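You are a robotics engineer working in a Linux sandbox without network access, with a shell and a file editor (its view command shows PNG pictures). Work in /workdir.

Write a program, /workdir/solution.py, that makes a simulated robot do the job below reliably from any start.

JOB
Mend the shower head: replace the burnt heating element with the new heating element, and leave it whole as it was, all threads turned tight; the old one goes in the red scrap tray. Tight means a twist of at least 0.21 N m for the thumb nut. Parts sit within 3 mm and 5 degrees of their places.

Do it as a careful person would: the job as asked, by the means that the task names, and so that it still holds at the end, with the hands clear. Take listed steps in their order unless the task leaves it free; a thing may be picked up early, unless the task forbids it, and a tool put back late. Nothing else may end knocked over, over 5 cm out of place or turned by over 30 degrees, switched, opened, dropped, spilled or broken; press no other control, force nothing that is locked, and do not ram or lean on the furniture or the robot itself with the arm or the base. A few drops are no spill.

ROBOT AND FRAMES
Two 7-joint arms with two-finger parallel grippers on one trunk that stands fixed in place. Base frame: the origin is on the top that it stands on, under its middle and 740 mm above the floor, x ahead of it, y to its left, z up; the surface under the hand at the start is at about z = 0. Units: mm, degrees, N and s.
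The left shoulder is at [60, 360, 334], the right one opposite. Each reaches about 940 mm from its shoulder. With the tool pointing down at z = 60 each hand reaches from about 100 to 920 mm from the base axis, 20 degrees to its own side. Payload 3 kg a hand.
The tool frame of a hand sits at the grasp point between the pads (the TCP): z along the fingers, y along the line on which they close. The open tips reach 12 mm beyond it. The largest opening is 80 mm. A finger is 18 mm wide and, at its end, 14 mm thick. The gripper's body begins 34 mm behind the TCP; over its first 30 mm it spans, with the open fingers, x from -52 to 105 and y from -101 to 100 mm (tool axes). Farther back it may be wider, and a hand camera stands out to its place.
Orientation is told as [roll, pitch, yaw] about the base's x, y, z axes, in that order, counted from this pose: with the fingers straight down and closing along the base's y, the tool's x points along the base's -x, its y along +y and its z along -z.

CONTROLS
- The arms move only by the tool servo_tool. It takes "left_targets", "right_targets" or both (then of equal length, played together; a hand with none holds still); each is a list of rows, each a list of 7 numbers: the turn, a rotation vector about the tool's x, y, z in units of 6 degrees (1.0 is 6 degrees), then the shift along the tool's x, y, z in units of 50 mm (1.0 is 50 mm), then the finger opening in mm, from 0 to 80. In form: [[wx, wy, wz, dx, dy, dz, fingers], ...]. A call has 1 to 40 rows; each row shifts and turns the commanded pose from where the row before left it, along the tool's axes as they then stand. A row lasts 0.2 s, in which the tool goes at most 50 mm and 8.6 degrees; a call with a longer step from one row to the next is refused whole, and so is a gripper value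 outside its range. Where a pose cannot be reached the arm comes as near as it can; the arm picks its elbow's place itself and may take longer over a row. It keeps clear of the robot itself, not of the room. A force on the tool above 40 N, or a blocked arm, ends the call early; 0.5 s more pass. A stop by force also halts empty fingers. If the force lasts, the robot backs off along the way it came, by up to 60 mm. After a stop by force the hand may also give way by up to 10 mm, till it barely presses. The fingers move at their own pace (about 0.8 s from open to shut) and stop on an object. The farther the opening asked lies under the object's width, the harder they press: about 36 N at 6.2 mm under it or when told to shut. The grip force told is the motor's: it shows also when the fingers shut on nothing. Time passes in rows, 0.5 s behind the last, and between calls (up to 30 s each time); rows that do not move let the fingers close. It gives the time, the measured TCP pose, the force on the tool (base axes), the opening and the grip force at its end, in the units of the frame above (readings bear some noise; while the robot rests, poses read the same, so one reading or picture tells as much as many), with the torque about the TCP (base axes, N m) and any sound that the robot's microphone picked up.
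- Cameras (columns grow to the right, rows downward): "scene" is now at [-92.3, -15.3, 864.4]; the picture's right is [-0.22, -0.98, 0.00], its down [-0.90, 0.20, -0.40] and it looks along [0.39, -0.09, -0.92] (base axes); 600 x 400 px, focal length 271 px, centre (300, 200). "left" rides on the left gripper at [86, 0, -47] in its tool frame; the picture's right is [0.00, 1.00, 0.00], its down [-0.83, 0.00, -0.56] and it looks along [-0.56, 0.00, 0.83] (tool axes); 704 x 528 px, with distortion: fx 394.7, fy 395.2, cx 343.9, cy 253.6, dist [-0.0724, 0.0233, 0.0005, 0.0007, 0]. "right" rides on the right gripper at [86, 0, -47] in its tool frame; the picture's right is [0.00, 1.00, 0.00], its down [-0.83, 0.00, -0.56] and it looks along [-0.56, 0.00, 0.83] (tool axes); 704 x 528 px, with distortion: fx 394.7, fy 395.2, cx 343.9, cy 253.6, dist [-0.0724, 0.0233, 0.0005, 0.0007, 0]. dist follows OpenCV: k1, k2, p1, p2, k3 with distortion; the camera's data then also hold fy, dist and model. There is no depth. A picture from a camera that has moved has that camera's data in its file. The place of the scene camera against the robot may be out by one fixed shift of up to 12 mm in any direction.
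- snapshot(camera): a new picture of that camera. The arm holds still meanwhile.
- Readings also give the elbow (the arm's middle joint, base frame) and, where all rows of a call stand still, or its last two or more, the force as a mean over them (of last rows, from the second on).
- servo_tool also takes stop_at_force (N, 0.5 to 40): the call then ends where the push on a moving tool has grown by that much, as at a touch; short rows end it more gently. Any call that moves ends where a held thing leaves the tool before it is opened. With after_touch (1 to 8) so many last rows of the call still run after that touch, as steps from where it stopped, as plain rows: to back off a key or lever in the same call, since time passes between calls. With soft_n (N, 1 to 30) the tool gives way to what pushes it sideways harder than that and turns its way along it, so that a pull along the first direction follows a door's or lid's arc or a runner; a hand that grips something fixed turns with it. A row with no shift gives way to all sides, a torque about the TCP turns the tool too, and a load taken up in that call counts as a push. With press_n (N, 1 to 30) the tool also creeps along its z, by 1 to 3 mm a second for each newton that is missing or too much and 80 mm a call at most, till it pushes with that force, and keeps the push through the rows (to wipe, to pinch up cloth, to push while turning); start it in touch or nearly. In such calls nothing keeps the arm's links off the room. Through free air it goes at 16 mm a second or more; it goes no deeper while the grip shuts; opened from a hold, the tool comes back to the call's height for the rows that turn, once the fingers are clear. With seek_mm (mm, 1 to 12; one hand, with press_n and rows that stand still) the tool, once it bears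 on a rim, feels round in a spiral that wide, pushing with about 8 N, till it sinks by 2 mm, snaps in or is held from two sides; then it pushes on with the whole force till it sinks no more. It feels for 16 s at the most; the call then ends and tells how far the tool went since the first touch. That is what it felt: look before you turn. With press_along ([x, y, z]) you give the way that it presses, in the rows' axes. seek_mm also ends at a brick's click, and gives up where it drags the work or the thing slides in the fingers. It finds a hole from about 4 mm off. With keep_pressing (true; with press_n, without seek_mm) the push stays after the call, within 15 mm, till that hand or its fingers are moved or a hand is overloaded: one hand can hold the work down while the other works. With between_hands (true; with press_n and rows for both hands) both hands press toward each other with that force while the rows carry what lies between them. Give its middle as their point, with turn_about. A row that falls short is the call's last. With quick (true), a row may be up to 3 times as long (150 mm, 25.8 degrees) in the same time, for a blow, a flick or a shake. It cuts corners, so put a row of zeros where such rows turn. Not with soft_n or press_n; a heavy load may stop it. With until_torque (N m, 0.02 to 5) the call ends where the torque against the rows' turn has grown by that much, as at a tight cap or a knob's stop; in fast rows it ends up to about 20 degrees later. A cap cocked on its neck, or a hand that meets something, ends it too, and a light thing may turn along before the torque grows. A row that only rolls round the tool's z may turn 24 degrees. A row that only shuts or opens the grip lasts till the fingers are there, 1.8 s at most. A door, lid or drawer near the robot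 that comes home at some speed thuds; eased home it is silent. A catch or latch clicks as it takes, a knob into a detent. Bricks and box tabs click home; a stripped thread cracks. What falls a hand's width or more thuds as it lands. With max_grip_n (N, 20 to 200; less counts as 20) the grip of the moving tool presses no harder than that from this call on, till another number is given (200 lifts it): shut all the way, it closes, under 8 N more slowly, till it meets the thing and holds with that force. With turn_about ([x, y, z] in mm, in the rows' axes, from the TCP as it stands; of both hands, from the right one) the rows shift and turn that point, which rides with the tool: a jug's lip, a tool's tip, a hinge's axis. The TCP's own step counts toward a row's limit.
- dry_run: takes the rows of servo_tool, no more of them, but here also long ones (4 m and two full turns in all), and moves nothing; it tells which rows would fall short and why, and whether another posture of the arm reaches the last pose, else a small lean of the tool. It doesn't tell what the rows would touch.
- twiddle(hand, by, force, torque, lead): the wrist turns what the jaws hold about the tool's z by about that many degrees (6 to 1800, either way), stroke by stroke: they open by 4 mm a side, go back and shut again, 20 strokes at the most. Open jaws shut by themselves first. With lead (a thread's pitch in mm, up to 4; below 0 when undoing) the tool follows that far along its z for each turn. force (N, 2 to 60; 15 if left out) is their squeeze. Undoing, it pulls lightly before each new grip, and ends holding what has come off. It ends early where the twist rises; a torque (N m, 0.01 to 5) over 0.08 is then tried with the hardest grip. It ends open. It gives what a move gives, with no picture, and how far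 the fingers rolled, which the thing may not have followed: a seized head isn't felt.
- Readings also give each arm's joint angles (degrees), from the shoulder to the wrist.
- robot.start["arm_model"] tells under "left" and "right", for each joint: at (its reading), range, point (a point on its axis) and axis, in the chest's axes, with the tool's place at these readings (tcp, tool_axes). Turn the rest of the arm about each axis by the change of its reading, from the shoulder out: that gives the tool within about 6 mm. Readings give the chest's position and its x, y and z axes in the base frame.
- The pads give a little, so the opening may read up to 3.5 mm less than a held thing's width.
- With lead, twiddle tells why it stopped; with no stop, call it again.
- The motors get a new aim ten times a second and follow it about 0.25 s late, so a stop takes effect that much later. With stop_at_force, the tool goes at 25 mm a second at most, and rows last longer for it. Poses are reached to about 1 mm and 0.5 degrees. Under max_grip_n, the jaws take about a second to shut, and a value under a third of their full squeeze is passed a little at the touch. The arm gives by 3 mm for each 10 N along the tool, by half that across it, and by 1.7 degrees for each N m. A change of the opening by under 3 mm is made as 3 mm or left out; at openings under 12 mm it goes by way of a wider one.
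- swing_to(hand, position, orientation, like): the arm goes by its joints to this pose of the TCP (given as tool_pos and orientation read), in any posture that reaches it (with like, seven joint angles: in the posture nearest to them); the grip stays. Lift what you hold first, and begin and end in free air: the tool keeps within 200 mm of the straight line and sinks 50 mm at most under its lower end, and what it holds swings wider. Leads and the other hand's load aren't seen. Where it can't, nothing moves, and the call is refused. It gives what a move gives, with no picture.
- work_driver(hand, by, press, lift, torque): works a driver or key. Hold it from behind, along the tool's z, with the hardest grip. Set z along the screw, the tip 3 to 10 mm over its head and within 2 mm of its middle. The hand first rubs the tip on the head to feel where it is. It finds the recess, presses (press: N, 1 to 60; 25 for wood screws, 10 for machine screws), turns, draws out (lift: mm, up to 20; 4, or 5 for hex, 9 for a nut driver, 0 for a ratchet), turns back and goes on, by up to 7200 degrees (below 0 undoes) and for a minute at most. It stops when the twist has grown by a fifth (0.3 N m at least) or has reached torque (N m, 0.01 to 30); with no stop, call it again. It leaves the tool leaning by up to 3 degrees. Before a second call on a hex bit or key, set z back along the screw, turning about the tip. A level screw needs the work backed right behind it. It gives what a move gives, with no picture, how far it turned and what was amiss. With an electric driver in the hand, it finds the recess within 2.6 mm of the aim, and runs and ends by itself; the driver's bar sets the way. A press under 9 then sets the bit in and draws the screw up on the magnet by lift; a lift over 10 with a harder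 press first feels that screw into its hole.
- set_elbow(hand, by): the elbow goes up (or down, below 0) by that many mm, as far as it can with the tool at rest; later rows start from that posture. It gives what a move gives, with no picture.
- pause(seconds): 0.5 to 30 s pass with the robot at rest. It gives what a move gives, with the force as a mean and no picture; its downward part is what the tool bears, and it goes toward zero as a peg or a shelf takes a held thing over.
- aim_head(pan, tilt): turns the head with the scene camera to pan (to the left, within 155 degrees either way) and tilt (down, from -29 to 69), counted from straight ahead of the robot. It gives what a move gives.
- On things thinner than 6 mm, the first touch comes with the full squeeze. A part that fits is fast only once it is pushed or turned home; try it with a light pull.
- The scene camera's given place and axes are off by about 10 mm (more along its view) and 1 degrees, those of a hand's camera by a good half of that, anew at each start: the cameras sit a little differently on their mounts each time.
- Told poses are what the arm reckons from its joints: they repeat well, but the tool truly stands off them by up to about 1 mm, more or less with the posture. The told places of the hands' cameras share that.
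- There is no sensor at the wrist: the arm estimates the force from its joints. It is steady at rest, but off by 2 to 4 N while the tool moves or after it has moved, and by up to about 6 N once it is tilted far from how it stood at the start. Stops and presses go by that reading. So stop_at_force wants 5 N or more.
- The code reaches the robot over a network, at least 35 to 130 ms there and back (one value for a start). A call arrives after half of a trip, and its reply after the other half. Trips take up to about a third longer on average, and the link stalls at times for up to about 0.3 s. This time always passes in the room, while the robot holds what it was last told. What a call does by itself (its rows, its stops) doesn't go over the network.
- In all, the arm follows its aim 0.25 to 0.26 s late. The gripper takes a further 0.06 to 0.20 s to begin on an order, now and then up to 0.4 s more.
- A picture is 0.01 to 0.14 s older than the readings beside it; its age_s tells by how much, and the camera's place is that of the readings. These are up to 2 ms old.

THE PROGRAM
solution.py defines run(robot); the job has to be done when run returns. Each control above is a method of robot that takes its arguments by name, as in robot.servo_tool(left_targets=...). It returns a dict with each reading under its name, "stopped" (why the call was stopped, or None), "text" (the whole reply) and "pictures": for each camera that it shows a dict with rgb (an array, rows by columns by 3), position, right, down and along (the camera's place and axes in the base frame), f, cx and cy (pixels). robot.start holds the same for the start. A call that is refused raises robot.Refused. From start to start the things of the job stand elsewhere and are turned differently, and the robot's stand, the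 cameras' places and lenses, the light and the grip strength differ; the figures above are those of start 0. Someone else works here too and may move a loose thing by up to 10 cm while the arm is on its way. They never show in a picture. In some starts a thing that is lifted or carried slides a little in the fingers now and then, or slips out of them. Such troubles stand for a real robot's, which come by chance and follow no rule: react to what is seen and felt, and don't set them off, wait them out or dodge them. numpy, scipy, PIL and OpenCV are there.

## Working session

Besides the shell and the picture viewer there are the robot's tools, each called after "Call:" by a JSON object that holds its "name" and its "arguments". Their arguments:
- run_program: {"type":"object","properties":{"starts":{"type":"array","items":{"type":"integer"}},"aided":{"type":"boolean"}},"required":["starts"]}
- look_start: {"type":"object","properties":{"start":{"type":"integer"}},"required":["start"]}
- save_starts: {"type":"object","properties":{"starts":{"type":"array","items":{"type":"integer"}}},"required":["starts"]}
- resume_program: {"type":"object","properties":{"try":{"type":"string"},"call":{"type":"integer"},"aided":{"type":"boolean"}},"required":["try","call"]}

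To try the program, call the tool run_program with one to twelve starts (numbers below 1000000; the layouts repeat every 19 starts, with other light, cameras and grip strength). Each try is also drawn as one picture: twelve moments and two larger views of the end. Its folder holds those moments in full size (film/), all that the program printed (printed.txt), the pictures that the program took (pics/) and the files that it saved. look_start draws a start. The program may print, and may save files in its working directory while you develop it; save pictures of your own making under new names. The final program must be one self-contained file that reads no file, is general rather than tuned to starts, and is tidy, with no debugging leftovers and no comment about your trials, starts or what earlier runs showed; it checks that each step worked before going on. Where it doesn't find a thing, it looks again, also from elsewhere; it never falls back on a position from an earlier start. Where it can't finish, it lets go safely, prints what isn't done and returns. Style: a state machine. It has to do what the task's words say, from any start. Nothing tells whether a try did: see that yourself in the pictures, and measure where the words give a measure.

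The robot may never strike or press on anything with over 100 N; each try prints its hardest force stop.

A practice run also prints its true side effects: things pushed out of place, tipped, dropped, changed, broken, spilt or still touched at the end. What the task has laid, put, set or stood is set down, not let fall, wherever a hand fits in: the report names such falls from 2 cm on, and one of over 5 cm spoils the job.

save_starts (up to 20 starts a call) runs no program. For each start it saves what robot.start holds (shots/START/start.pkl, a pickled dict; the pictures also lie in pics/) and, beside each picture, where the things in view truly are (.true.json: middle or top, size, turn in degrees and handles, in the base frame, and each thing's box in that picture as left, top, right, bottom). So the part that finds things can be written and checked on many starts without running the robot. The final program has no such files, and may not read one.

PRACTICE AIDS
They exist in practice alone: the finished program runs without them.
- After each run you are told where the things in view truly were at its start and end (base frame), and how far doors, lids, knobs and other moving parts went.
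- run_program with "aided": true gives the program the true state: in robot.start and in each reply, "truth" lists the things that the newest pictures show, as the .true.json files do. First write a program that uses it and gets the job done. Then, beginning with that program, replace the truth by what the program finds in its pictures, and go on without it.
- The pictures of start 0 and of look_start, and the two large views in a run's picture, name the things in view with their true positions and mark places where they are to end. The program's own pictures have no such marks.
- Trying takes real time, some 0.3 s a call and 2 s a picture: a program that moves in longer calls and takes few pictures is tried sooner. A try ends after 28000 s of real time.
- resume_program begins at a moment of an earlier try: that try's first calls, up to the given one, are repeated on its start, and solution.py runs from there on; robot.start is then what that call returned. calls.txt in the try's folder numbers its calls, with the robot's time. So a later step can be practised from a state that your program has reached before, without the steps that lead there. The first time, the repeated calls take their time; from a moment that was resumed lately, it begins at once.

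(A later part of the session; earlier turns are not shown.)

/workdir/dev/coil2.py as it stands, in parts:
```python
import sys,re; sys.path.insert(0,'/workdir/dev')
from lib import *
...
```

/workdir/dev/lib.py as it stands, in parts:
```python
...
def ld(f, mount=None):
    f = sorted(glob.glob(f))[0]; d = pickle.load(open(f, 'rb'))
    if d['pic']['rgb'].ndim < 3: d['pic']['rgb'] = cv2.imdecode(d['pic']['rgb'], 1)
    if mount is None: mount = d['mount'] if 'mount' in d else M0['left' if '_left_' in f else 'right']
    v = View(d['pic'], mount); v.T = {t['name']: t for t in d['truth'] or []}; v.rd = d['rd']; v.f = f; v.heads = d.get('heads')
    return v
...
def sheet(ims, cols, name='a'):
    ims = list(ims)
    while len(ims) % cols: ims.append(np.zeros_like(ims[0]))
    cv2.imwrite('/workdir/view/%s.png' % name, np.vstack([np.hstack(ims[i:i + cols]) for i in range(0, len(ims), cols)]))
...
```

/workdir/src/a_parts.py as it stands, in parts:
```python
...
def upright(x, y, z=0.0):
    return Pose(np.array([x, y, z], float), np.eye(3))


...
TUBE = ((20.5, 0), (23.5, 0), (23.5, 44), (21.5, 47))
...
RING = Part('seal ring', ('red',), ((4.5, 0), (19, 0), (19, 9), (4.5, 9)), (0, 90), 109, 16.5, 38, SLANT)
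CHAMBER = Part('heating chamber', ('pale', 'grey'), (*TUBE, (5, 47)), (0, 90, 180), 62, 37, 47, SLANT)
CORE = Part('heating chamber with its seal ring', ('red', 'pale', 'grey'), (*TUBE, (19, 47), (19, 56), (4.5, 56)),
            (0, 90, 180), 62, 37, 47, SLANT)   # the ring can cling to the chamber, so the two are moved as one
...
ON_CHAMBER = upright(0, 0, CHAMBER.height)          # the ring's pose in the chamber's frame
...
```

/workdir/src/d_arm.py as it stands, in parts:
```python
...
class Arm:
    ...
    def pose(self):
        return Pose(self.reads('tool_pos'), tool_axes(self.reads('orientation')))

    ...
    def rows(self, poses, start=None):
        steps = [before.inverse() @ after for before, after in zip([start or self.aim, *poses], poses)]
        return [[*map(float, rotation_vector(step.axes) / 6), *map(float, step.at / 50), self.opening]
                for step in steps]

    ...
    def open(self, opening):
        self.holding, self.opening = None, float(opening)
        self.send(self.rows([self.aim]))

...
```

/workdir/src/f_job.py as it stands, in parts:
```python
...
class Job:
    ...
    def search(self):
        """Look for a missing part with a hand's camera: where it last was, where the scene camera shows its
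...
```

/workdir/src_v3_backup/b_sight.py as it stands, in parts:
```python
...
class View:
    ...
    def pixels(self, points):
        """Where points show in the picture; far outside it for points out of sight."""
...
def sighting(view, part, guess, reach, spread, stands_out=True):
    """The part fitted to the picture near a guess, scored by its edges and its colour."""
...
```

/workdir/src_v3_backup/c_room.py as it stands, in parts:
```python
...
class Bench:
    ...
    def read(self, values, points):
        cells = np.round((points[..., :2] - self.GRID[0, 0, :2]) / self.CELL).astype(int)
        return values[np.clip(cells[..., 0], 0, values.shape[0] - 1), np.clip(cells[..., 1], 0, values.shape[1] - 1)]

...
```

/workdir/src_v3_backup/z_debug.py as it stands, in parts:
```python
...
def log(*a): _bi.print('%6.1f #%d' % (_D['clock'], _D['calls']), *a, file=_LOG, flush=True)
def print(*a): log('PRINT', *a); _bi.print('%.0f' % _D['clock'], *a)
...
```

Call:
{"name": "run_program", "arguments": {"starts": [1,9,16,51,104,125,146,150], "aided": true}}

```text
start 1: the program ran to its end; ended at 821 s after 486 calls; force stops 0; side effects: none; picture: runs/087_start1/film.png
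truly, at the start (base frame, mm): heating element middle [209.0, 197.0, 21.0], turned 29.0 degrees; spray head middle [270.0, 90.0, 120.0], turned -90.0 degrees; thumb nut middle [270.0, 90.0, 158.0], turned -90.0 degrees; end cap middle [270.0, 90.0, 175.0], turned -90.0 degrees; scrap top [320.0, -210.0, 4.0], turned -90.0 degrees; washer tin middle [640.0, 550.0, 159.0], turned -90.0 degrees; shower leaflet middle [610.0, 81.0, 133.0], turned -100.0 degrees; putty tin middle [640.0, -430.0, 146.0], turned -90.0 degrees
truly, at the end (base frame, mm): filter screen middle [270.0, 90.0, 126.0], turned -88.0 degrees; spray head middle [270.0, 89.0, 120.0], turned -92.0 degrees; thumb nut middle [270.0, 90.0, 158.0], turned -2.0 degrees; end cap middle [270.0, 90.0, 175.0], turned -76.0 degrees; burnt heating element middle [312.0, -209.0, 25.0], turned -111.0 degrees; scrap top [320.0, -210.0, 4.0], turned -90.0 degrees
410 new heating element: a pose is out of reach
821 The shower head is mended, and the burnt element lies in the scrap tray.

start 9: the program ran to its end; ended at 763 s after 403 calls; force stops 0; side effects: none; picture: runs/087_start9/film.png
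truly, at the start (base frame, mm): heating element middle [319.0, 299.0, 21.0], turned 25.0 degrees; spray head middle [220.0, 40.0, 120.0], turned -90.0 degrees; thumb nut middle [220.0, 40.0, 158.0], turned -90.0 degrees; end cap middle [220.0, 40.0, 175.0], turned -90.0 degrees; scrap top [270.0, -260.0, 4.0], turned -90.0 degrees; shower leaflet middle [529.0, 11.0, 133.0], turned -92.0 degrees; washer tin middle [590.0, 500.0, 159.0], turned -90.0 degrees; putty tin middle [590.0, -480.0, 146.0], turned -90.0 degrees
truly, at the end (base frame, mm): filter screen middle [220.0, 41.0, 126.0], turned -88.0 degrees; spray head middle [220.0, 40.0, 120.0], turned -89.0 degrees; thumb nut middle [220.0, 40.0, 158.0], turned 13.0 degrees; end cap middle [220.0, 40.0, 175.0], turned -80.0 degrees; burnt heating element middle [262.0, -259.0, 25.0], turned 27.0 degrees; scrap top [270.0, -260.0, 4.0], turned -90.0 degrees
763 The shower head is mended, and the burnt element lies in the scrap tray.

start 16: the program ran to its end; ended at 792 s after 398 calls; force stops 1, the hardest at 40 N; side effects: none; picture: runs/087_start16/film.png
truly, at the start (base frame, mm): heating element middle [296.0, 148.0, 21.0], turned 115.0 degrees; spray head middle [220.0, -10.0, 120.0], turned -90.0 degrees; thumb nut middle [220.0, -10.0, 158.0], turned -90.0 degrees; end cap middle [220.0, -10.0, 175.0], turned -90.0 degrees; scrap top [270.0, -310.0, 4.0], turned -90.0 degrees; shower leaflet middle [575.0, -4.0, 133.0], turned -86.0 degrees; putty tin middle [590.0, -530.0, 146.0], turned -90.0 degrees; washer tin middle [590.0, 450.0, 159.0], turned -90.0 degrees
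truly, at the end (base frame, mm): spray head middle [219.0, -10.0, 120.0], turned -90.0 degrees; thumb nut middle [220.0, -10.0, 158.0], turned -40.0 degrees; end cap middle [220.0, -10.0, 175.0], turned -87.0 degrees; burnt heating element middle [261.0, -311.0, 25.0], turned 4.0 degrees; scrap top [270.0, -310.0, 4.0], turned -90.0 degrees; washer tin middle [590.0, 450.0, 159.0], turned -90.0 degrees
792 The shower head is mended, and the burnt element lies in the scrap tray.

start 51: the program ran to its end; ended at 807 s after 423 calls; force stops 0; side effects: none; picture: runs/087_start51/film.png
truly, at the start (base frame, mm): heating element middle [384.0, 290.0, 21.0], turned -13.0 degrees; spray head middle [270.0, -10.0, 120.0], turned -90.0 degrees; thumb nut middle [270.0, -10.0, 158.0], turned -90.0 degrees; end cap middle [270.0, -10.0, 175.0], turned -90.0 degrees; scrap top [320.0, -310.0, 4.0], turned -90.0 degrees; washer tin middle [640.0, 450.0, 159.0], turned -90.0 degrees; shower leaflet middle [560.0, -9.0, 133.0], turned -92.0 degrees; putty tin middle [640.0, -530.0, 146.0], turned -90.0 degrees; red scrap tray middle [320.0, -310.0, 14.0], turned -90.0 degrees
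truly, at the end (base frame, mm): heating chamber middle [270.0, -11.0, 86.0], turned -85.0 degrees; seal ring middle [270.0, -11.0, 113.0], turned -85.0 degrees; filter screen middle [270.0, -10.0, 126.0], turned -98.0 degrees; spray head middle [271.0, -10.0, 120.0], turned -99.0 degrees; thumb nut middle [270.0, -10.0, 158.0], turned -63.0 degrees; end cap middle [270.0, -10.0, 175.0], turned -100.0 degrees; burnt heating element middle [314.0, -307.0, 25.0], turned -149.0 degrees; scrap top [320.0, -310.0, 4.0], turned -90.0 degrees
807 The shower head is mended, and the burnt element lies in the scrap tray.

start 104: the program ran to its end; ended at 1698 s after 1198 calls; force stops 0; side effects: none; picture: runs/087_start104/film.png
truly, at the start (base frame, mm): heating element middle [319.0, 299.0, 21.0], turned 25.0 degrees; spray head middle [220.0, 40.0, 120.0], turned -90.0 degrees; thumb nut middle [220.0, 40.0, 158.0], turned -90.0 degrees; end cap middle [220.0, 40.0, 175.0], turned -90.0 degrees; scrap top [270.0, -260.0, 4.0], turned -90.0 degrees; putty tin middle [590.0, -480.0, 146.0], turned -90.0 degrees; washer tin middle [590.0, 500.0, 159.0], turned -90.0 degrees; shower leaflet middle [529.0, 11.0, 133.0], turned -92.0 degrees
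truly, at the end (base frame, mm): heating chamber middle [220.0, 41.0, 86.0], turned -90.0 degrees; seal ring middle [219.0, 35.0, 176.0], turned -98.0 degrees; filter screen middle [170.0, -139.0, 8.0], turned 156.0 degrees; spray head middle [390.0, -520.0, 32.0], turned 176.0 degrees; thumb nut middle [291.0, 221.0, 6.0], turned 46.0 degrees; end cap middle [349.0, -99.0, 9.0], turned -159.0 degrees; burnt heating element middle [261.0, -255.0, 25.0], turned -105.0 degrees; scrap top [270.0, -260.0, 4.0], turned -90.0 degrees
546 heating chamber with its seal ring: it is not where it was put
778 heating chamber: it is not where it was
873 heating chamber: it is not where it was
962 heating chamber: it is not where it was
1050 heating chamber: it is not where it was
1144 heating chamber: it is not where it was
1233 heating chamber: it is not where it was
1328 heating chamber: it is not where it was
1417 heating chamber: it is not where it was
1506 heating chamber: it is not where it was
1602 heating chamber: it is not where it was
1690 heating chamber: it is not where it was
1698 the heating chamber does not go to its place
1698 Given up: the heating chamber does not go to its place.
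1698 Not in the head: heating chamber, seal ring, filter screen, spray head, thumb nut, end cap

start 125: the program ran to its end; ended at 866 s after 460 calls; force stops 0; side effects: none; picture: runs/087_start125/film.png
truly, at the start (base frame, mm): heating element middle [84.0, 156.0, 21.0], turned -111.0 degrees; spray head middle [220.0, 140.0, 120.0], turned -90.0 degrees; thumb nut middle [220.0, 140.0, 158.0], turned -90.0 degrees; end cap middle [220.0, 140.0, 175.0], turned -90.0 degrees; scrap top [270.0, -160.0, 4.0], turned -90.0 degrees; shower leaflet middle [501.0, 130.0, 133.0], turned -97.0 degrees; washer tin middle [590.0, 600.0, 159.0], turned -90.0 degrees
truly, at the end (base frame, mm): filter screen middle [220.0, 140.0, 126.0], turned -84.0 degrees; spray head middle [220.0, 140.0, 120.0], turned -96.0 degrees; thumb nut middle [220.0, 140.0, 158.0], turned -74.0 degrees; end cap middle [220.0, 140.0, 175.0], turned -88.0 degrees; burnt heating element middle [264.0, -168.0, 25.0], turned -58.0 degrees; scrap top [270.0, -160.0, 4.0], turned -90.0 degrees; putty tin middle [590.0, -380.0, 146.0], turned -90.0 degrees
615 spray head: the fingers shut to 0 mm
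866 The shower head is mended, and the burnt element lies in the scrap tray.

start 146: the program ran to its end; ended at 795 s after 413 calls; force stops 0; side effects: none; picture: runs/087_start146/film.png
truly, at the start (base frame, mm): heating element middle [384.0, 290.0, 21.0], turned -13.0 degrees; spray head middle [270.0, -10.0, 120.0], turned -90.0 degrees; thumb nut middle [270.0, -10.0, 158.0], turned -90.0 degrees; end cap middle [270.0, -10.0, 175.0], turned -90.0 degrees; scrap top [320.0, -310.0, 4.0], turned -90.0 degrees; putty tin middle [640.0, -530.0, 146.0], turned -90.0 degrees; washer tin middle [640.0, 450.0, 159.0], turned -90.0 degrees; shower leaflet middle [560.0, -9.0, 133.0], turned -92.0 degrees
truly, at the end (base frame, mm): spray head middle [271.0, -10.0, 120.0], turned -82.0 degrees; thumb nut middle [270.0, -10.0, 158.0], turned -28.0 degrees; end cap middle [270.0, -10.0, 175.0], turned -100.0 degrees; burnt heating element middle [309.0, -301.0, 25.0], turned -173.0 degrees; scrap top [320.0, -310.0, 4.0], turned -90.0 degrees
795 The shower head is mended, and the burnt element lies in the scrap tray.

start 150: the program ran to its end; ended at 744 s after 393 calls; force stops 0; side effects: none; picture: runs/087_start150/film.png
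truly, at the start (base frame, mm): heating element middle [190.0, 199.0, 21.0], turned 161.0 degrees; spray head middle [270.0, 40.0, 120.0], turned -90.0 degrees; thumb nut middle [270.0, 40.0, 158.0], turned -90.0 degrees; end cap middle [270.0, 40.0, 175.0], turned -90.0 degrees; scrap top [320.0, -260.0, 4.0], turned -90.0 degrees; shower leaflet middle [563.0, 42.0, 133.0], turned -92.0 degrees; washer tin middle [640.0, 500.0, 159.0], turned -90.0 degrees; putty tin middle [640.0, -480.0, 146.0], turned -90.0 degrees; red scrap tray middle [320.0, -260.0, 14.0], turned -90.0 degrees
truly, at the end (base frame, mm): spray head middle [270.0, 40.0, 120.0], turned -85.0 degrees; thumb nut middle [270.0, 40.0, 158.0], turned 106.0 degrees; end cap middle [270.0, 40.0, 175.0], turned -47.0 degrees; burnt heating element middle [315.0, -275.0, 25.0], turned -152.0 degrees; scrap top [320.0, -260.0, 4.0], turned -90.0 degrees
240 spray head: it slipped out of the fingers
744 The shower head is mended, and the burnt element lies in the scrap tray.
```

```bash
cd /workdir; python dev/audit.py 087 | cut -c1-200
```

```text
087_start1 62/0 (off 0.7) 62/0 ring109/0 118/0 88/0 Tz0.33 152/0 snap 166/0 
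       new heating element: a pose is out of reach 410.4  [APPROACH] at [208.3, 196.8, 225.5] ->  [209.0, 197.0, 21.0] foot 0.0 tilt 0
087_start9 62/0 (off 1.1) 62/0 ring109/0 118/0 88/0 Tz0.43 152/0 snap 166/0
087_start16 62/0 (off 0.5) 62/0 ring109/0 118/0 88/0 Tz0.25 152/0 snap 166/0
087_start51 62/0 (off 0.8) 62/0 ring109/0 118/0 88/0 Tz0.27 152/0 snap 166/0
087_start104 62/0 (off 0.5) 62/0 ring157/55 
       heating chamber with its seal ring: it is not where it was  546.5  [LET_GO] at [218.0, 37.8, 176.7] ->  [220.0, 41.0, 86.0] foot 62.0 tilt 0 
       heating chamber: it is not where it was 778.0  [APPROACH] at [218.1, 41.8, 173.8] ->  [220.0, 41.0, 86.0] foot 62.0 tilt 0 
       heating chamber: it is not where it was 873.3  [APPROACH] at [218.6, 42.2, 174.3] ->  [220.0, 41.0, 86.0] foot 62.0 tilt 0 
       heating chamber: it is not where it was 961.8  [APPROACH] at [218.3, 41.5, 173.5] ->  [220.0, 41.0, 86.0] foot 62.0 tilt 0 
       heating chamber: it is not where it was1050.1  [APPROACH] at [218.9, 42.0, 174.0] ->  [220.0, 41.0, 86.0] foot 62.0 tilt 0 
       heating chamber: it is not where it was1144.2  [APPROACH] at [218.4, 42.7, 173.6] ->  [220.0, 41.0, 86.0] foot 62.0 tilt 0 
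       heating chamber: it is not where it was1233.0  [APPROACH] at [218.6, 41.8, 173.4] ->  [220.0, 41.0, 86.0] foot 62.0 tilt 0 
       heating chamber: it is not where it was1327.5  [APPROACH] at [218.8, 41.7, 173.5] ->  [220.0, 41.0, 86.0] foot 62.0 tilt 0 
       heating chamber: it is not where it was1416.6  [APPROACH] at [219.3, 42.3, 173.5] ->  [220.0, 41.0, 86.0] foot 62.0 tilt 0 
       heating chamber: it is not where it was1506.0  [APPROACH] at [217.8, 41.8, 173.4] ->  [220.0, 41.0, 86.0] foot 62.0 tilt 0 
       heating chamber: it is not where it was1601.8  [APPROACH] at [218.3, 41.9, 174.1] ->  [220.0, 41.0, 86.0] foot 62.0 tilt 0 
       heating chamber: it is not where it was1690.5  [APPROACH] at [218.1, 42.0, 173.7] ->  
       the heating chamber does not go to its place1697.9  [CHOOSE] at [379.4, -360.4, 540.2] ->  
       Given up: the heating chamber does not go to its place.1697.9  [GIVE_UP] at [379.4, -360.4, 540.2] ->  
       Not in the head: heating chamber, seal ring, filter screen,1697.9  [GIVE_UP] at [379.4, -360.4, 540.2] -> 
087_start125 62/0 (off 0.9) 62/0 ring109/0 118/0 88/0 Tz0.72 152/0 snap 166/0 
       spray head: the fingers shut to 0 mm 615.4  [GRASP] at [412.3, -436.1, 64.2] ->  [431.0, -387.0, 32.0] foot 0.0 tilt 0
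087_start146 62/0 (off 1.5) 62/0 ring109/0 118/0 88/0 Tz0.06 152/0 snap 166/0
087_start150 62/0 (off 0.3) 62/0 ring109/0 118/0 88/0 Tz0.24 152/0 snap 166/0 
       spray head: it slipped out of the fingers 239.9  [SET_DOWN] at [450.1, 399.2, 236.9] ->  [450.0, 400.0, 32.0] foot 0.0 tilt 0
```

```bash
cd /workdir; dev/lg 087 104 495 790 200 | grep -v "swing\|dry" | head -90
```

```text
 498.5 #298 r 17 {'saf': 10} p [185.6,240.7,48.8] o [0.5,47.1,3.6] F [-0.4,1.5,0.2] Tz 0.34 gap 64.0 
 500.3 #299 r 6 {'saf': 10} p [185.7,240.2,39.2] o [0.5,47.1,3.5] F [-0.8,1.8,0.2] Tz 0.26 gap 64.0 
 502.1 #300 r 1 {'max_grip_n': 200} p [185.7,240.1,39.2] o [0.4,47.1,3.5] F [-0.6,1.7,0.4] Tz 0.25 gap 46.2 
 502.1 #300 CARRY core
 503.9 #301 r 6 p [185.1,240.3,50.7] o [0.4,47.1,3.5] F [-1.7,1.5,0.1] Tz 0.13 gap 46.2 
 508.2 #302 r 18 p [185.7,240.3,229.5] o [0.4,47.1,3.5] F [-0.9,0.2,0.2] Tz 0.16 gap 46.2 
 512.1 #303 r 16 p [219.3,40.7,226.9] o [0.2,47.1,68.6] F [-0.9,0.5,2.4] Tz 0.22 gap 46.2 
 512.1 #303 CHECK_RING core
 512.1 #304 best seal ring [219.6 41.1 238.7] lean 0 0.94 | [219.6 41.1 231.6] lean 0 0.76 TRUE [221.0,40.0,239.0] foot 234.0 tilt 0
 512.1 #304 FIT core
 513.8 #305 r 4 p [219.2,40.7,223.8] o [0.2,47.2,68.5] F [-0.7,0.2,2.3] Tz 0.27 gap 46.2 
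 520.4 #306 r 40 {'saf': 6.0} p [219.2,41.7,171.9] o [0.2,47.2,68.5] F [-1.2,-0.1,2.4] Tz 0.44 gap 46.2 
 530.6 #307 r 3 {'press_n': 8,'seek_mm': 4} p [217.8,37.4,145.7] o [0.2,47.1,68.4] F [0.2,-0.2,1.6] Tz 0.12 gap 46.2 the right tool went since the first touch: [-1.5,-4.3,-26.0] / stopped in row 3 (ri
 532.1 #308 r 4 p [218.0,37.4,147.2] o [0.2,47.1,68.4] F [0.6,-2.8,-0.3] Tz 0.07 gap 46.2 
 533.3 #309 r 29 {'saf': 6.0} p [218.3,37.6,145.7] o [0.2,47.1,68.4] F [0.1,0.0,1.6] Tz 0.14 gap 46.2 
 540.8 #310 r 3 {'press_n': 8,'seek_mm': 4} p [218.4,37.4,101.2] o [0.1,47.0,68.4] F [0.2,0.5,2.1] Tz 0.24 gap 46.2 the right tool went since the first touch: [0.0,-0.4,-44.5] / stopped in row 3 (righ
 542.2 #311 r 4 p [218.2,37.1,103.0] o [0.1,47.1,68.4] F [0.1,0.6,1.6] Tz 0.23 gap 46.2 
 543.6 #312 r 7 {'saf': 6.0} p [218.2,37.3,101.4] o [0.1,47.1,68.4] F [0.1,0.7,1.8] Tz 0.27 gap 46.2 
 543.6 #312 LET_GO core
 544.7 #313 r 1 p [218.2,37.3,101.3] o [0.1,47.1,68.4] F [-0.1,0.8,1.5] Tz 0.27 gap 64.3 
 546.5 #314 r 6 p [218.0,37.8,176.7] o [0.1,47.0,68.4] F [0.6,-0.1,2.2] Tz -0.04 gap 64.3 
 546.5 #315 best ts seal ring [218.8 41.3 90. ] lean 0 0.58 | [203.6 86.2 23.5] lean 90 0.27 TRUE [220.0,41.0,86.0] foot 62.0 tilt 0
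 546.5 #315 PRINT core: it is not where it was put
 546.5 #315 LOOK_ROUND core
 548.9 #317 r 4 p [217.8,37.3,224.5] o [0.2,47.1,68.4] F [0.3,0.9,1.6] Tz 0.08 gap 64.3 
 552.9 #319 r 16 p [380.4,-360.4,540.5] o [0.1,0.1,0.1] F [-0.8,0.3,1.7] Tz 0.09 gap 79.9 
 553.9 #321 CHOOSE 
 553.9 #321 SEARCH 
 558.8 #324 r 17 p [219.8,41.0,249.8] o [-0.3,30.0,68.1] F [0.4,0.2,1.7] Tz 0.31 gap 79.9 
 558.8 #325 best ts seal ring [218.7 41.5 90. ] lean 0 0.61 | [253.7 86.5 23.5] lean 90 0.42 TRUE [220.0,41.0,86.0] foot 62.0 tilt 0
 564.7 #327 r 16 p [380.1,-360.2,540.0] o [0.0,0.2,0.0] F [-1.0,0.0,0.7] Tz 0.08 gap 79.9 
 570.8 #330 l 22 p [224.8,-214.2,250.7] o [-0.1,30.0,-73.9] F [-0.7,1.6,-2.5] Tz 0.1 gap 79.9 
 570.8 #331 best ts seal ring [ 248.9 -293.8 27.5] lean 90 0.62 | [ 249.3 -221.7 27.5] lean 90 0.61 TRUE [220.0,41.0,86.0] foot 62.0 tilt 0
 574.6 #333 l 5 p [294.8,-214.1,251.3] o [0.0,29.8,-67.8] F [0.5,1.2,-2.4] Tz 0.12 gap 79.9 
 574.6 #334 best ts seal ring [ 289. -221.7 27.5] lean 90 0.65 | [ 248.9 -293.8 27.5] lean 90 0.62 TRUE [220.0,41.0,86.0] foot 62.0 tilt 0
 581.4 #336 l 21 p [379.3,360.0,539.6] o [-0.1,-0.2,0.1] F [0.5,0.8,-1.0] Tz 0.1 gap 79.9 
 586.5 #339 r 17 p [219.1,40.4,250.1] o [-0.3,30.0,68.4] F [-0.7,0.6,1.6] Tz 0.24 gap 79.9 
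 586.5 #340 best ts seal ring [ 289. -221.7 27.5] lean 90 0.65 | [ 248.9 -293.8 27.5] lean 90 0.62 TRUE [220.0,41.0,86.0] foot 62.0 tilt 0
 592.6 #342 r 16 p [379.5,-360.7,539.9] o [-0.1,0.1,0.1] F [-1.0,0.4,0.9] Tz 0.09 gap 79.9 
 597.2 #347 r 13 p [249.5,-599.8,249.6] o [0.1,30.0,-51.5] F [-1.1,0.2,0.2] Tz 0.08 gap 79.9 
 597.2 #348 best ts seal ring [ 289. -221.7 27.5] lean 90 0.65 | [ 248.9 -293.8 27.5] lean 90 0.62 TRUE [220.0,41.0,86.0] foot 62.0 tilt 0
 601.1 #350 r 12 p [380.5,-359.5,540.5] o [0.1,0.1,0.0] F [-1.8,-0.3,-0.4] Tz 0.04 gap 79.9 
 606.9 #354 l 20 p [129.9,-120.1,249.5] o [0.4,30.0,-81.4] F [0.1,1.8,-2.3] Tz 0.19 gap 79.9 
 606.9 #355 best ts seal ring [ 289. -221.7 27.5] lean 90 0.65 | [ 248.9 -293.8 27.5] lean 90 0.62 TRUE [220.0,41.0,86.0] foot 62.0 tilt 0
 613.5 #357 l 19 p [380.4,360.6,538.9] o [0.1,-0.1,-0.2] F [0.7,0.2,-1.4] Tz 0.07 gap 79.9 
 618.4 #360 r 16 p [129.3,-0.1,250.0] o [-0.2,30.3,79.1] F [-0.1,0.9,1.7] Tz 0.15 gap 79.9 
 618.4 #361 best ting chamber [219.3 40.9 85.4] lean 0 0.89 | [ 289. -221.7 27.5] lean 90 0.65 TRUE [220.0,41.0,86.0] foot 62.0 tilt 0
 622.8 #364 r 6 p [130.0,120.0,249.1] o [-0.2,30.1,81.2] F [-1.2,-0.4,1.2] Tz 0.15 gap 79.9 
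 622.8 #365 best ting chamber [219.3 40.9 85.4] lean 0 0.89 | [ 289. -221.7 27.5] lean 90 0.65 TRUE [220.0,41.0,86.0] foot 62.0 tilt 0
 629.2 #368 r 19 p [381.2,-360.7,539.9] o [0.0,0.2,0.0] F [-1.2,-0.7,0.3] Tz -0.05 gap 79.9 
 633.9 #371 l 15 p [129.7,600.0,250.2] o [0.0,30.1,73.8] F [0.2,2.3,0.0] Tz 0.19 gap 79.9 
 633.9 #372 best ting chamber [219.3 40.9 85.4] lean 0 0.89 | [ 289. -221.7 27.5] lean 90 0.65 TRUE [220.0,41.0,86.0] foot 62.0 tilt 0
 637.8 #374 l 14 p [380.5,359.5,540.4] o [0.0,-0.1,0.0] F [1.3,0.9,-2.0] Tz -0.05 gap 79.9 
 641.7 #377 r 11 p [369.6,-480.4,250.0] o [0.2,30.0,-21.0] F [-0.4,0.0,0.3] Tz 0.25 gap 79.9 
 641.7 #378 best ting chamber [219.3 40.9 85.4] lean 0 0.89 | [ 289. -221.7 27.5] lean 90 0.65 TRUE [220.0,41.0,86.0] foot 62.0 tilt 0
 645.3 #380 r 9 p [370.0,-239.9,249.9] o [-0.1,29.9,21.0] F [-1.1,-0.6,0.9] Tz 0.04 gap 79.9 
 645.3 #381 best ting chamber [219.3 40.9 85.4] lean 0 0.89 | [ 289. -221.7 27.5] lean 90 0.65 TRUE [220.0,41.0,86.0] foot 62.0 tilt 0
 650.1 #383 r 10 p [379.9,-360.0,539.6] o [0.0,0.2,-0.1] F [-2.0,0.5,0.2] Tz 0.08 gap 79.9 
 654.9 #386 l 15 p [369.5,-0.4,249.7] o [0.0,30.2,-49.4] F [0.6,2.8,-2.4] Tz 0.35 gap 79.9 
 654.9 #387 best ting chamber [218.8 42.3 85.9] lean 0 0.93 | [ 289. -221.7 27.5] lean 90 0.65 TRUE [220.0,41.0,86.0] foot 62.0 tilt 0
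 659.0 #389 l 10 p [369.6,240.2,250.2] o [0.2,29.9,-21.1] F [0.4,2.8,-3.1] Tz 0.27 gap 79.9 
 659.0 #390 best ting chamber [218.8 42.3 85.9] lean 0 0.93 | [ 289. -221.7 27.5] lean 90 0.65 TRUE [220.0,41.0,86.0] foot 62.0 tilt 0
 662.4 #392 l 9 p [370.1,480.3,250.1] o [-0.1,29.9,21.2] F [-0.4,1.8,-2.0] Tz 0.17 gap 79.9 
 662.4 #393 best ting chamber [218.8 42.3 85.9] lean 0 0.93 | [ 289. -221.7 27.5] lean 90 0.65 TRUE [220.0,41.0,86.0] foot 62.0 tilt 0
 662.4 #393 best ting chamber [218.8 42.3 85.9] lean 0 0.93 | [ 289. -221.7 27.5] lean 90 0.65 TRUE [220.0,41.0,86.0] foot 62.0 tilt 0
 662.4 #393 CHOOSE 
 665.9 #395 l 10 p [380.5,359.7,540.3] o [0.1,0.1,0.2] F [0.4,0.8,-1.6] Tz 0.04 gap 79.9 
 666.9 #396 SEARCH 
 671.4 #399 r 17 p [218.9,40.6,249.3] o [-0.3,30.0,68.2] F [-1.1,1.2,1.6] Tz 0.21 gap 79.9 
 671.4 #400 best seal ring [217.6 39.1 164.7] lean 0 0.69 | [218.7 37.9 170.3] lean 0 0.67 TRUE [219.0,35.0,176.0] foot 157.0 tilt 55
 676.3 #402 r 16 p [379.9,-360.5,540.1] o [0.3,0.2,0.3] F [-1.0,0.2,0.5] Tz -0.07 gap 79.9 
 680.1 #406 r 10 p [422.9,-306.4,250.2] o [0.3,30.0,8.5] F [-0.1,0.1,2.2] Tz 0.17 gap 79.9 
 680.1 #407 best seal ring [217.6 39.1 164.7] lean 0 0.69 | [218.7 37.9 170.3] lean 0 0.67 TRUE [219.0,35.0,176.0] foot 157.0 tilt 55
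 683.7 #409 r 9 p [379.3,-360.1,540.9] o [-0.1,-0.1,-0.2] F [0.1,0.5,-0.4] Tz 0.04 gap 79.9 
 690.0 #412 l 23 p [234.6,-219.2,250.4] o [-0.2,30.0,-73.1] F [0.1,1.4,-3.4] Tz 0.06 gap 79.9 
 690.0 #413 best seal ring [ 225.4 -299.7 23. ] lean 90 0.82 | [ 228.1 -281.4 66. ] lean 90 0.72 TRUE [219.0,35.0,176.0] foot 157.0 tilt 55
 696.0 #415 l 22 p [380.0,359.7,541.0] o [-0.2,-0.2,0.0] F [1.4,1.6,-0.8] Tz -0.02 gap 79.9 
 701.1 #418 r 17 p [219.0,40.3,250.0] o [-0.3,30.2,68.3] F [-0.6,-0.2,1.0] Tz 0.21 gap 79.9 
 701.1 #419 best seal ring [ 225.4 -299.7 23. ] lean 90 0.82 | [ 228.1 -281.4 66. ] lean 90 0.72 TRUE [219.0,35.0,176.0] foot 157.0 tilt 55
 705.8 #421 r 16 p [379.9,-360.8,540.0] o [0.3,-0.1,-0.2] F [-0.6,-0.2,0.0] Tz 0.01 gap 79.9 
 710.4 #426 r 13 p [249.4,-599.9,249.8] o [-0.1,30.0,-51.6] F [-0.4,0.7,0.2] Tz 0.12 gap 79.9 
 710.4 #427 best seal ring [ 225.4 -299.7 23. ] lean 90 0.82 | [ 228.1 -281.4 66. ] lean 90 0.72 TRUE [219.0,35.0,176.0] foot 157.0 tilt 55
 713.9 #429 r 12 p [380.2,-360.2,539.9] o [0.1,-0.1,0.1] F [-1.9,-0.7,-0.2] Tz 0.01 gap 79.9 
 719.7 #433 l 20 p [129.7,-120.5,249.5] o [0.2,29.9,-81.6] F [1.3,1.1,-2.3] Tz 0.05 gap 79.9 
 719.7 #434 best seal ring [ 225.4 -299.7 23. ] lean 90 0.82 | [ 228.1 -281.4 66. ] lean 90 0.72 TRUE [219.0,35.0,176.0] foot 157.0 tilt 55
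 725.2 #436 l 19 p [379.9,360.1,539.6] o [0.1,0.1,0.0] F [1.3,0.8,-0.8] Tz -0.04 gap 79.9 
 730.0 #439 r 16 p [129.4,0.3,249.8] o [0.1,30.2,79.2] F [-0.4,-0.7,1.8] Tz 0.13 gap 79.9 
 730.0 #440 best seal ring [ 225.4 -299.7 23. ] lean 90 0.82 | [ 214.8 -192.5 66. ] lean 90 0.79 TRUE [219.0,35.0,176.0] foot 157.0 tilt 55
 732.8 #443 r 6 p [130.7,119.9,250.1] o [-0.1,29.9,81.3] F [-0.2,-0.1,2.2] Tz 0.22 gap 79.9 
 732.8 #444 best seal ring [ 225.4 -299.7 23. ] lean 90 0.82 | [ 214.8 -192.5 66. ] lean 90 0.79 TRUE [219.0,35.0,176.0] foot 157.0 tilt 55
```

```bash
cd /workdir; ls runs/087_start104 | grep "^my0[2-6]" | tr '\n' ' '
```

```text
my020_scene_look_round_.pkl my021_right_let_go_burnt-heating-element.pkl my022_scene_look_round_.pkl my023_left_approach_new-heating-element.pkl my024_left_let_go_new-heating-element.pkl my025_scene_look_round_.pkl my026_right_approach_heating-chamber-with-its-seal-ring.pkl my027_right_check_ring_heating-chamber-with-its-seal-ring.pkl my028_right_let_go_heating-chamber-with-its-seal-ring.pkl my029_scene_look_round_.pkl my030_scene_search_.pkl my031_right_search_.pkl my032_left_search_.pkl my033_left_search_.pkl my034_right_search_.pkl my035_right_search_.pkl my036_left_search_.pkl my037_right_search_.pkl my038_right_search_.pkl my039_left_search_.pkl my040_right_search_.pkl my041_right_search_.pkl my042_left_search_.pkl my043_left_search_.pkl my044_left_search_.pkl my045_scene_search_.pkl my046_right_search_.pkl my047_right_search_.pkl my048_left_search_.pkl my049_right_search_.pkl my050_right_search_.pkl my051_left_search_.pkl my052_right_search_.pkl my053_right_search_.pkl my054_left_search_.pkl my055_right_search_.pkl my056_right_search_.pkl my057_left_search_.pkl my058_left_search_.pkl my059_left_search_.pkl my060_right_approach_heating-chamber.pkl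 my061_scene_look_round_.pkl my062_scene_search_.pkl my063_right_search_.pkl my064_right_search_.pkl my065_right_search_.pkl my066_right_search_.pkl my067_left_search_.pkl my068_right_search_.pkl my069_right_search_.pkl 
```

```bash
cd /workdir; python - <<'E'
import sys; sys.path.insert(0,'/workdir/dev')
from lib import *
ims=[]
for n in ('026','027','028','031','037','042','060','032'):
    v=ld('/workdir/runs/087_start104/my%s_*'%n)
    t=v.T.get('seal ring') or dict(centre=[219,35,176],tilt='?'); c=np.array(t['centre'],float)
    if n not in('026','027'): c=np.array([220,40,150.])
    px=v.pixels(c); r=62*v.focal[0]/np.linalg.norm(c-v.camera.at); size=290; k=size/2/r
    im=cv2.rotate(cv2.warpAffine(np.ascontiguousarray(v.rgb[:,:,::-1]),np.array([[k,0,size/2-k*px[0]],[0,k,size/2-k*px[1]]]),(size,size),flags=cv2.INTER_CUBIC),cv2.ROTATE_180)
    cv2.putText(im,'%s %s'%(n,t['tilt']),(3,14),0,.5,(255,255,0)); ims.append(im)
    print(n,[(k,v.T[k]['centre'],v.T[k]['tilt']) for k in ('seal ring','heating chamber') if k in v.T], v.heads)
sheet(ims,4)
E
grep -h "  cal " runs/087_start104/log.txt; dev/lg 087 104 420 498 170 | grep -v "swing\|dry" | grep -A12 "FIT element"; echo; python - <<'E'
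import glob,re,collections
C=collections.Counter(); rows=[]
for d in sorted(glob.glob('/workdir/runs/0[5-8]*_start*')):
    try: L=open(d+'/log.txt').read().split('\n')
    except: continue
    for i,l in enumerate(L):
        m=re.match(r'\s*[\d.]+ #\d+ FIT (.*)',l)
        if not m: continue
        j=next((k for k in range(i+1,len(L)) if re.match(r'\s*[\d.]+ #\d+ [A-Z_]{3,} ',L[k])),len(L))
        S=[x for x in L[i:j] if 'seek_mm' in x]; C[(m[1][:18],len(S))]+=1
        if 'its seal' in m[1] and S:
            k=L.index(S[0]); rows.append((d[14:],re.search(r'p \[(.*?)\]',L[k-1])[1],[re.search(r'touch: \[(.*?)\]',s) and re.search(r'touch: \[(.*?)\]',s)[1] for s in S]))
print(sorted(C.items()))
for r in rows: print(r)
E
```

```text
026 [('seal ring', [186.0, 239.0, 52.0], 0), ('heating chamber', [189.0, 241.0, 24.0], 0)] [array([219.1,  40.3,   0. ]), array([219.38,  40.83,   0.  ])]
027 [('seal ring', [221.0, 40.0, 239.0], 0), ('heating chamber', [221.0, 44.0, 211.0], 0)] [array([219.1,  40.3,   0. ]), array([219.38,  40.83,   0.  ])]
028 [('seal ring', [219.0, 35.0, 176.0], 55), ('heating chamber', [220.0, 41.0, 86.0], 0)] [array([219.1,  40.3,   0. ]), array([219.38,  40.83,   0.  ])]
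031 [('seal ring', [219.0, 35.0, 176.0], 55), ('heating chamber', [220.0, 41.0, 86.0], 0)] [array([219.1,  40.3,   0. ]), array([219.38,  40.83,   0.  ])]
037 [('seal ring', [219.0, 35.0, 176.0], 55), ('heating chamber', [220.0, 41.0, 86.0], 0)] [array([219.1,  40.3,   0. ]), array([219.38,  40.83,   0.  ])]
042 [('seal ring', [219.0, 35.0, 176.0], 55), ('heating chamber', [220.0, 41.0, 86.0], 0)] [array([219.1,  40.3,   0. ]), array([219.38,  40.83,   0.  ])]
060 [('seal ring', [219.0, 35.0, 176.0], 55), ('heating chamber', [220.0, 41.0, 86.0], 0)] [array([219.1,  40.3,   0. ]), array([219.38,  40.83,   0.  ])]
032 [('seal ring', [219.0, 35.0, 176.0], 55), ('heating chamber', [220.0, 41.0, 86.0], 0)] [array([219.1,  40.3,   0. ]), array([219.38,  40.83,   0.  ])]
  46.8 #35   cal [218.1  35.    0. ] [([-0.27, -0.85, 0.6, -2.04, 2.42, -12.44], array([219.1,  40.3,   0. ])), ([0.01, -0.24, 0.27, -1.24, -2.59, 1.26], array([219. ,  40.5,   0. ]))]
 456.0 #280 FIT element
 457.5 #281 l 4 p [219.3,40.1,222.4] o [-0.1,47.1,-63.7] F [-0.1,1.7,-3.2] Tz 0.22 gap 34.0 
 462.3 #282 l 40 {'saf': 6.0} p [219.0,40.4,186.8] o [-0.1,47.1,-63.7] F [0.5,2.4,-3.3] Tz 0.24 gap 34.0 
 472.2 #283 l 3 {'press_n': 8,'seek_mm': 4} p [219.0,42.3,115.0] o [-1.0,46.7,-64.3] F [0.1,1.1,-3.4] Tz 0.19 gap 34.0 the left tool went since the first touch: [-0.2,1.7
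 473.6 #284 l 4 p [218.8,42.2,116.4] o [0.0,46.9,-63.6] F [-0.2,1.7,-3.8] Tz 0.23 gap 34.0 
 476.7 #285 l 14 {'saf': 6.0} p [219.0,41.3,98.2] o [0.0,46.9,-63.6] F [0.3,0.8,-2.5] Tz 0.27 gap 34.0 
 476.7 #285 LET_GO element
 477.8 #286 l 1 p [219.0,41.3,98.2] o [0.0,46.9,-63.6] F [0.6,1.1,-3.0] Tz 0.28 gap 52.1 
 479.7 #287 l 6 p [218.5,41.8,173.6] o [0.0,46.9,-63.6] F [1.1,1.6,-2.6] Tz 0.25 gap 52.1 
 479.7 #288 best ting element [219. 39.8 82.9] lean 0 0.85 | [146.3 -48.7 17.5] lean 90 0.62 TRUE [220.0,40.0,83.0] foot 62.0 tilt 0
 479.7 #288 LOOK_ROUND element
 482.0 #290 l 4 p [218.3,41.6,225.1] o [0.0,46.9,-63.6] F [0.2,1.2,-3.5] Tz 0.09 gap 52.1 
 485.6 #292 l 14 p [379.6,361.2,539.7] o [-0.2,-0.1,0.2] F [0.7,-0.6,-2.6] Tz 0.2 gap 79.9 

[(('end cap', 0), 44), (('end cap', 1), 51), (('filter screen', 0), 22), (('filter screen', 1), 68), (('filter screen', 2), 6), (('heating chamber', 0), 2), (('heating chamber', 1), 8), (('heating chamber', 2), 3), (('heating chamber wi', 0), 30), (('heating chamber wi', 1), 38), (('heating chamber wi', 2), 10), (('heating chamber wi', 3), 5), (('heating chamber wi', 4), 1), (('new heating elemen', 0), 17), (('new heating elemen', 1), 66), (('new heating elemen', 2), 13), (('seal ring', 0), 1), (('seal ring', 1), 9), (('seal ring', 2), 2), (('seal ring', 3), 1), (('spray head', 0), 38), (('spray head', 1), 53), (('spray head', 2), 6), (('spray head', 3), 2), (('thumb nut', 0), 66), (('thumb nut', 1), 34)]
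('051_start8', '270.9, -60.8, 143.9', ['-0.2, 1.0, -44.5'])
('059_start41', '220.2, 40.4, 143.5', ['-0.3, -1.3, 0.0'])
('059_start42', '270.8, 40.8, 179.0', ['-0.4, -1.2, -26.0', '0.3, -1.1, -44.4', '-0.2, 0.0, -0.1', '0.4, 1.3, 0.0'])
('059_start44', '269.9, -109.3, 170.5', ['0.9, 1.0, -26.0', '1.2, 0.7, -44.5'])
('059_start45', '269.7, 88.7, 143.3', ['-0.4, -0.3, -44.5'])
('059_start46', '270.9, -58.2, 143.5', ['0.3, -1.3, -44.4'])
('059_start47', '220.0, 38.9, 168.3', ['0.1, 0.7, -44.5'])
('059_start48', '269.6, 39.7, 143.9', ['1.3, 0.7, -44.5'])
('061_start50', '271.0, -211.3, 169.9', ['-0.7, 0.9, -26.0', '0.2, 0.8, -44.4'])
('061_start52', '270.6, -10.4, 143.2', ['0.0, 0.0, -0.4'])
('061_start53', '269.8, -109.2, 169.1', ['0.4, -0.3, -44.3'])
('061_start54', '219.9, -10.9, 151.0', ['0.6, 0.2, -44.4', '0.2, -0.9, -0.2', '-0.6, 0.5, -0.5'])
('061_start58', '270.2, 90.6, 143.9', ['-0.1, -0.6, -44.5'])
('061_start64', '270.8, 90.8, 156.3', ['0.0, 1.1, -44.5'])
('061_start68', '219.5, 139.7, 168.9', ['0.8, 0.5, -44.4'])
('061_start71', '269.9, -9.6, 144.2', ['0.0, 0.3, -44.5'])
('068_start77', '269.2, 91.2, 144.6', ['0.2, -0.2, -44.6'])
('068_start81', '219.8, 39.1, 143.6', ['0.9, 1.2, -44.5'])
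('068_start82', '270.4, -108.6, 145.4', ['0.4, -0.2, -44.5'])
('068_start83', '270.7, 91.5, 144.2', ['1.1, -0.2, -18.4', '0.1, 0.2, -0.5'])
('068_start84', '271.1, -60.0, 168.6', ['-0.2, 1.0, -44.5'])
('068_start85', '219.7, 41.1, 145.0', ['0.3, -0.3, -44.5'])
('068_start86', '269.4, 40.4, 143.8', ['0.2, 0.5, -14.9', '0.1, -0.1, -0.1', '-0.4, 0.0, -44.3'])
('070_start89', '270.1, -8.3, 143.3', ['0.5, 0.2, -44.5'])
('070_start90', '270.4, -8.4, 143.3', ['0.7, 0.5, -44.5'])
('070_start92', '219.4, -9.5, 143.9', ['0.1, -0.6, -44.5'])
('070_start93', '269.5, 39.5, 143.8', ['0.5, 1.2, -44.5'])
('070_start94', '268.8, -10.1, 155.2', ['-0.1, 0.8, -41.5', '-0.3, 0.9, -0.7', '0.4, -1.5, -0.6'])
('070_start99', '269.8, 39.7, 144.9', ['0.1, -0.3, -44.5'])
('073_start100', '219.6, 40.1, 143.4', ['0.0, -0.7, -44.5'])
('073_start101', '269.7, -110.3, 143.9', ['0.2, 1.3, -44.5'])
('073_start102', '270.9, 88.8, 126.0', ['0.1, 0.1, 0.2', '0.5, -0.7, -44.3'])
('073_start103', '271.7, -60.2, 143.9', ['-0.4, 0.5, -18.8', '0.8, 1.1, -0.8', '-1.0, 0.7, -26.0'])
('073_start104', '219.6, 40.8, 170.4', ['-0.8, -1.7, -70.5'])
('073_start106', '220.7, 139.9, 144.1', ['0.4, -0.3, -44.5'])
('073_start97', '219.6, 39.4, 169.7', ['0.6, 1.5, -26.2', '0.9, 1.0, -44.5'])
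('073_start98', '219.8, 41.1, 155.6', ['0.7, -0.5, -44.5', '0.0, 1.1, 0.0'])
('079_start117', '219.2, 39.8, 145.1', ['0.1, 0.1, -44.5'])
('079_start119', '219.4, 40.2, 143.8', ['1.4, -0.5, -17.2'])
('079_start122', '270.2, -61.1, 143.3', ['-0.5, 0.8, -44.5'])
('079_start123', '219.4, 40.0, 169.0', ['0.6, -0.6, -44.4'])
('079_start124', '269.7, 39.4, 143.4', ['1.4, 0.4, -44.4'])
('079_start125', '219.3, 139.7, 169.8', ['-0.6, -1.1, -18.2', '-0.2, -0.2, -44.5'])
('079_start126', '269.7, -208.0, 169.5', ['1.3, -0.3, -26.0', '-0.1, 0.7, -0.2'])
('086_start141', '270.3, -61.0, 143.5', ['0.1, 0.8, -44.3'])
('086_start143', '271.1, 40.1, 144.0', ['-0.4, -0.2, -17.1', '0.0, 0.0, 0.0', '-0.9, 0.6, -44.5'])
('086_start144', '220.9, 139.6, 143.9', ['0.1, 0.6, -44.5'])
('086_start146', '270.2, -9.8, 145.1', ['0.3, -1.1, -44.5'])
('086_start147', '270.6, -10.9, 143.5', ['0.4, 0.6, -44.4'])
('086_start148', '268.8, -110.4, 143.8', ['1.2, 0.6, -17.9', '0.1, 0.0, 0.0'])
('086_start150', '268.9, 39.3, 142.5', ['0.4, 0.6, -44.5'])
('087_start1', '270.9, 90.7, 144.1', ['-0.4, -0.5, -44.4'])
('087_start104', '219.2, 41.7, 171.9', ['-1.5, -4.3, -26.0', '0.0, -0.4, -44.5'])
('087_start9', '220.8, 40.9, 170.3', ['-1.3, -1.4, -70.4'])
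```

View /workdir/view/a.png

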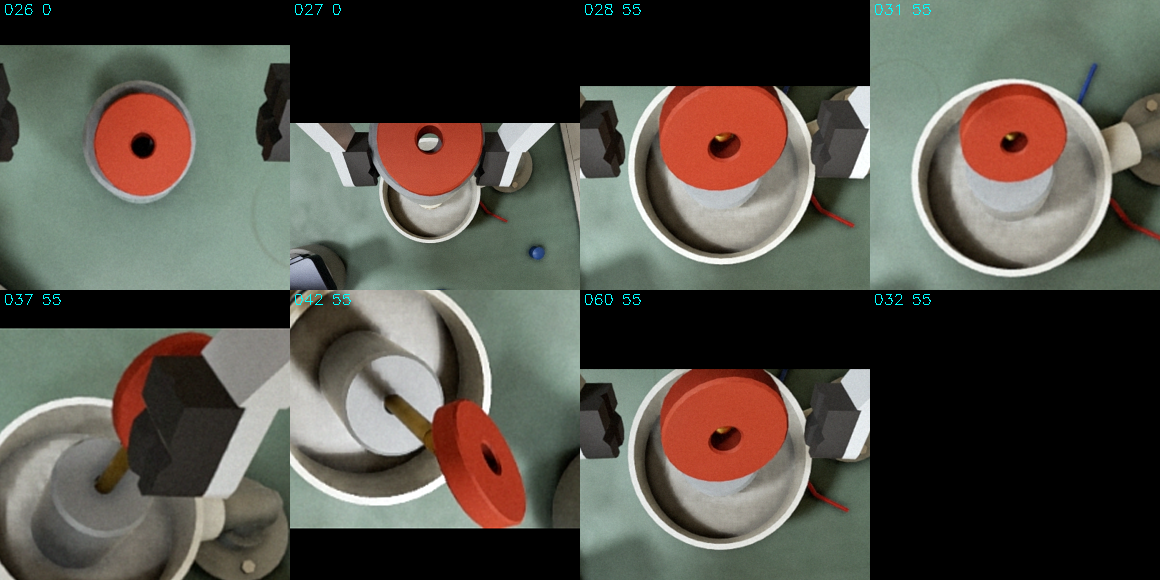

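```bash
cd /workdir; cat > dev/shell.py <<'E'
import sys,re; sys.path.insert(0,'/workdir/dev')
from lib import *
WALL=replace(CHAMBER,profile=TUBE[1:3])
rows=[]
for f in sorted(glob.glob('/workdir/runs/0[6-8]*_start*/my*_approach_heating-chamber-with*.pkl')):
    v=ld(f); c,r=v.T.get('heating chamber'),v.T.get('seal ring')
    if not c or not r or c['tilt']>3 or r['tilt']>3 or c['centre'][2]>30 or abs(r['centre'][2]-52)>2: continue
    C,R=np.array(c['centre'][:2]),np.array(r['centre'][:2])
    s=sighting(v,CORE,upright(*(C+[2,-2])),9,(3,3,0,0,0,10))
    ring=sighting(v,RING,s.pose@ON_CHAMBER,6,(3,3,0,0,0,0))
    wall=sighting(v,WALL,s.pose,5,(3,3,0,0,0,0))
    ch=sighting(v,CHAMBER,s.pose,5,(3,3,0,0,0,0))
    rows.append((np.linalg.norm(R-C),np.linalg.norm((ring.pose.at-wall.pose.at)[:2]),np.linalg.norm((ring.pose.at-wall.pose.at)[:2]-(R-C)),np.linalg.norm((ring.pose.at-ch.pose.at)[:2]-(R-C)),np.linalg.norm((s.pose.at-wall.pose.at)[:2]),wall.score,f[14:32]))
rows.sort(key=lambda r:r[1]); print(len(rows)); A=np.array([r[:6] for r in rows])
print('est offs',A[:,1].round(1)); print('err wall',np.percentile(A[:,2],[50,90,100]),'err chamber',np.percentile(A[:,3],[50,90,100]),'score',np.percentile(A[:,5],[0,10,50]))
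for r in rows[-14:]: print(np.array(r[:6]),r[6])
print('true>1.5',[(round(r[0],1),round(r[1],1)) for r in rows if r[0]>1.5])
E
python dev/shell.py
```

```text
79
est offs [0.  0.  0.  0.  0.1 0.1 0.1 0.1 0.1 0.1 0.1 0.1 0.1 0.1 0.1 0.1 0.1 0.1 0.1 0.1 0.1 0.1 0.1 0.1 0.1 0.1 0.2 0.2 0.2 0.2 0.2 0.2 0.2 0.2 0.2 0.2 0.2 0.2 0.2
 0.2 0.2 0.2 0.2 0.2 0.2 0.2 0.2 0.2 0.3 0.3 0.3 0.3 0.3 0.3 0.3 0.3 0.3 0.4 0.4 0.4 0.4 0.4 0.4 0.4 0.4 0.4 0.5 0.5 0.5 0.5 0.5 0.6 0.6 0.6 0.6 1.1 1.3 3.
 5.1]
err wall [0.24 0.82 1.51] err chamber [0.27 0.89 6.57] score [0.36 0.4  0.55]
[0.   0.44 0.44 0.4  0.21 0.57] 061_start68/my033_
[0.   0.45 0.45 0.51 0.36 0.52] 073_start97/my027_
[0.   0.46 0.46 0.51 0.29 0.58] 079_start123/my026
[0.   0.47 0.47 0.43 0.36 0.44] 070_start88/my030_
[0.   0.5  0.5  0.46 0.3  0.52] 086_start141/my026
[0.   0.52 0.52 0.53 0.28 0.59] 070_start91/my026_
[0.   0.57 0.57 0.68 0.35 0.39] 070_start90/my029_
[0.   0.57 0.57 0.56 0.53 0.6 ] 068_start83/my026_
[1.41 0.61 0.81 0.89 0.36 0.39] 070_start97/my027_
[1.   0.63 0.5  0.56 0.4  0.57] 061_start52/my029_
[1.   1.09 0.16 0.48 1.09 0.56] 068_start86/my026_
[1.   1.33 0.35 0.33 1.4  0.6 ] 068_start84/my029_
[3.16 2.98 0.32 3.62 2.97 0.6 ] 073_start105/my026
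[3.61 5.11 1.51 0.54 5.09 0.45] 087_start104/my026
true>1.5 [(np.float64(3.2), np.float64(3.0)), (np.float64(3.6), np.float64(5.1))]
```

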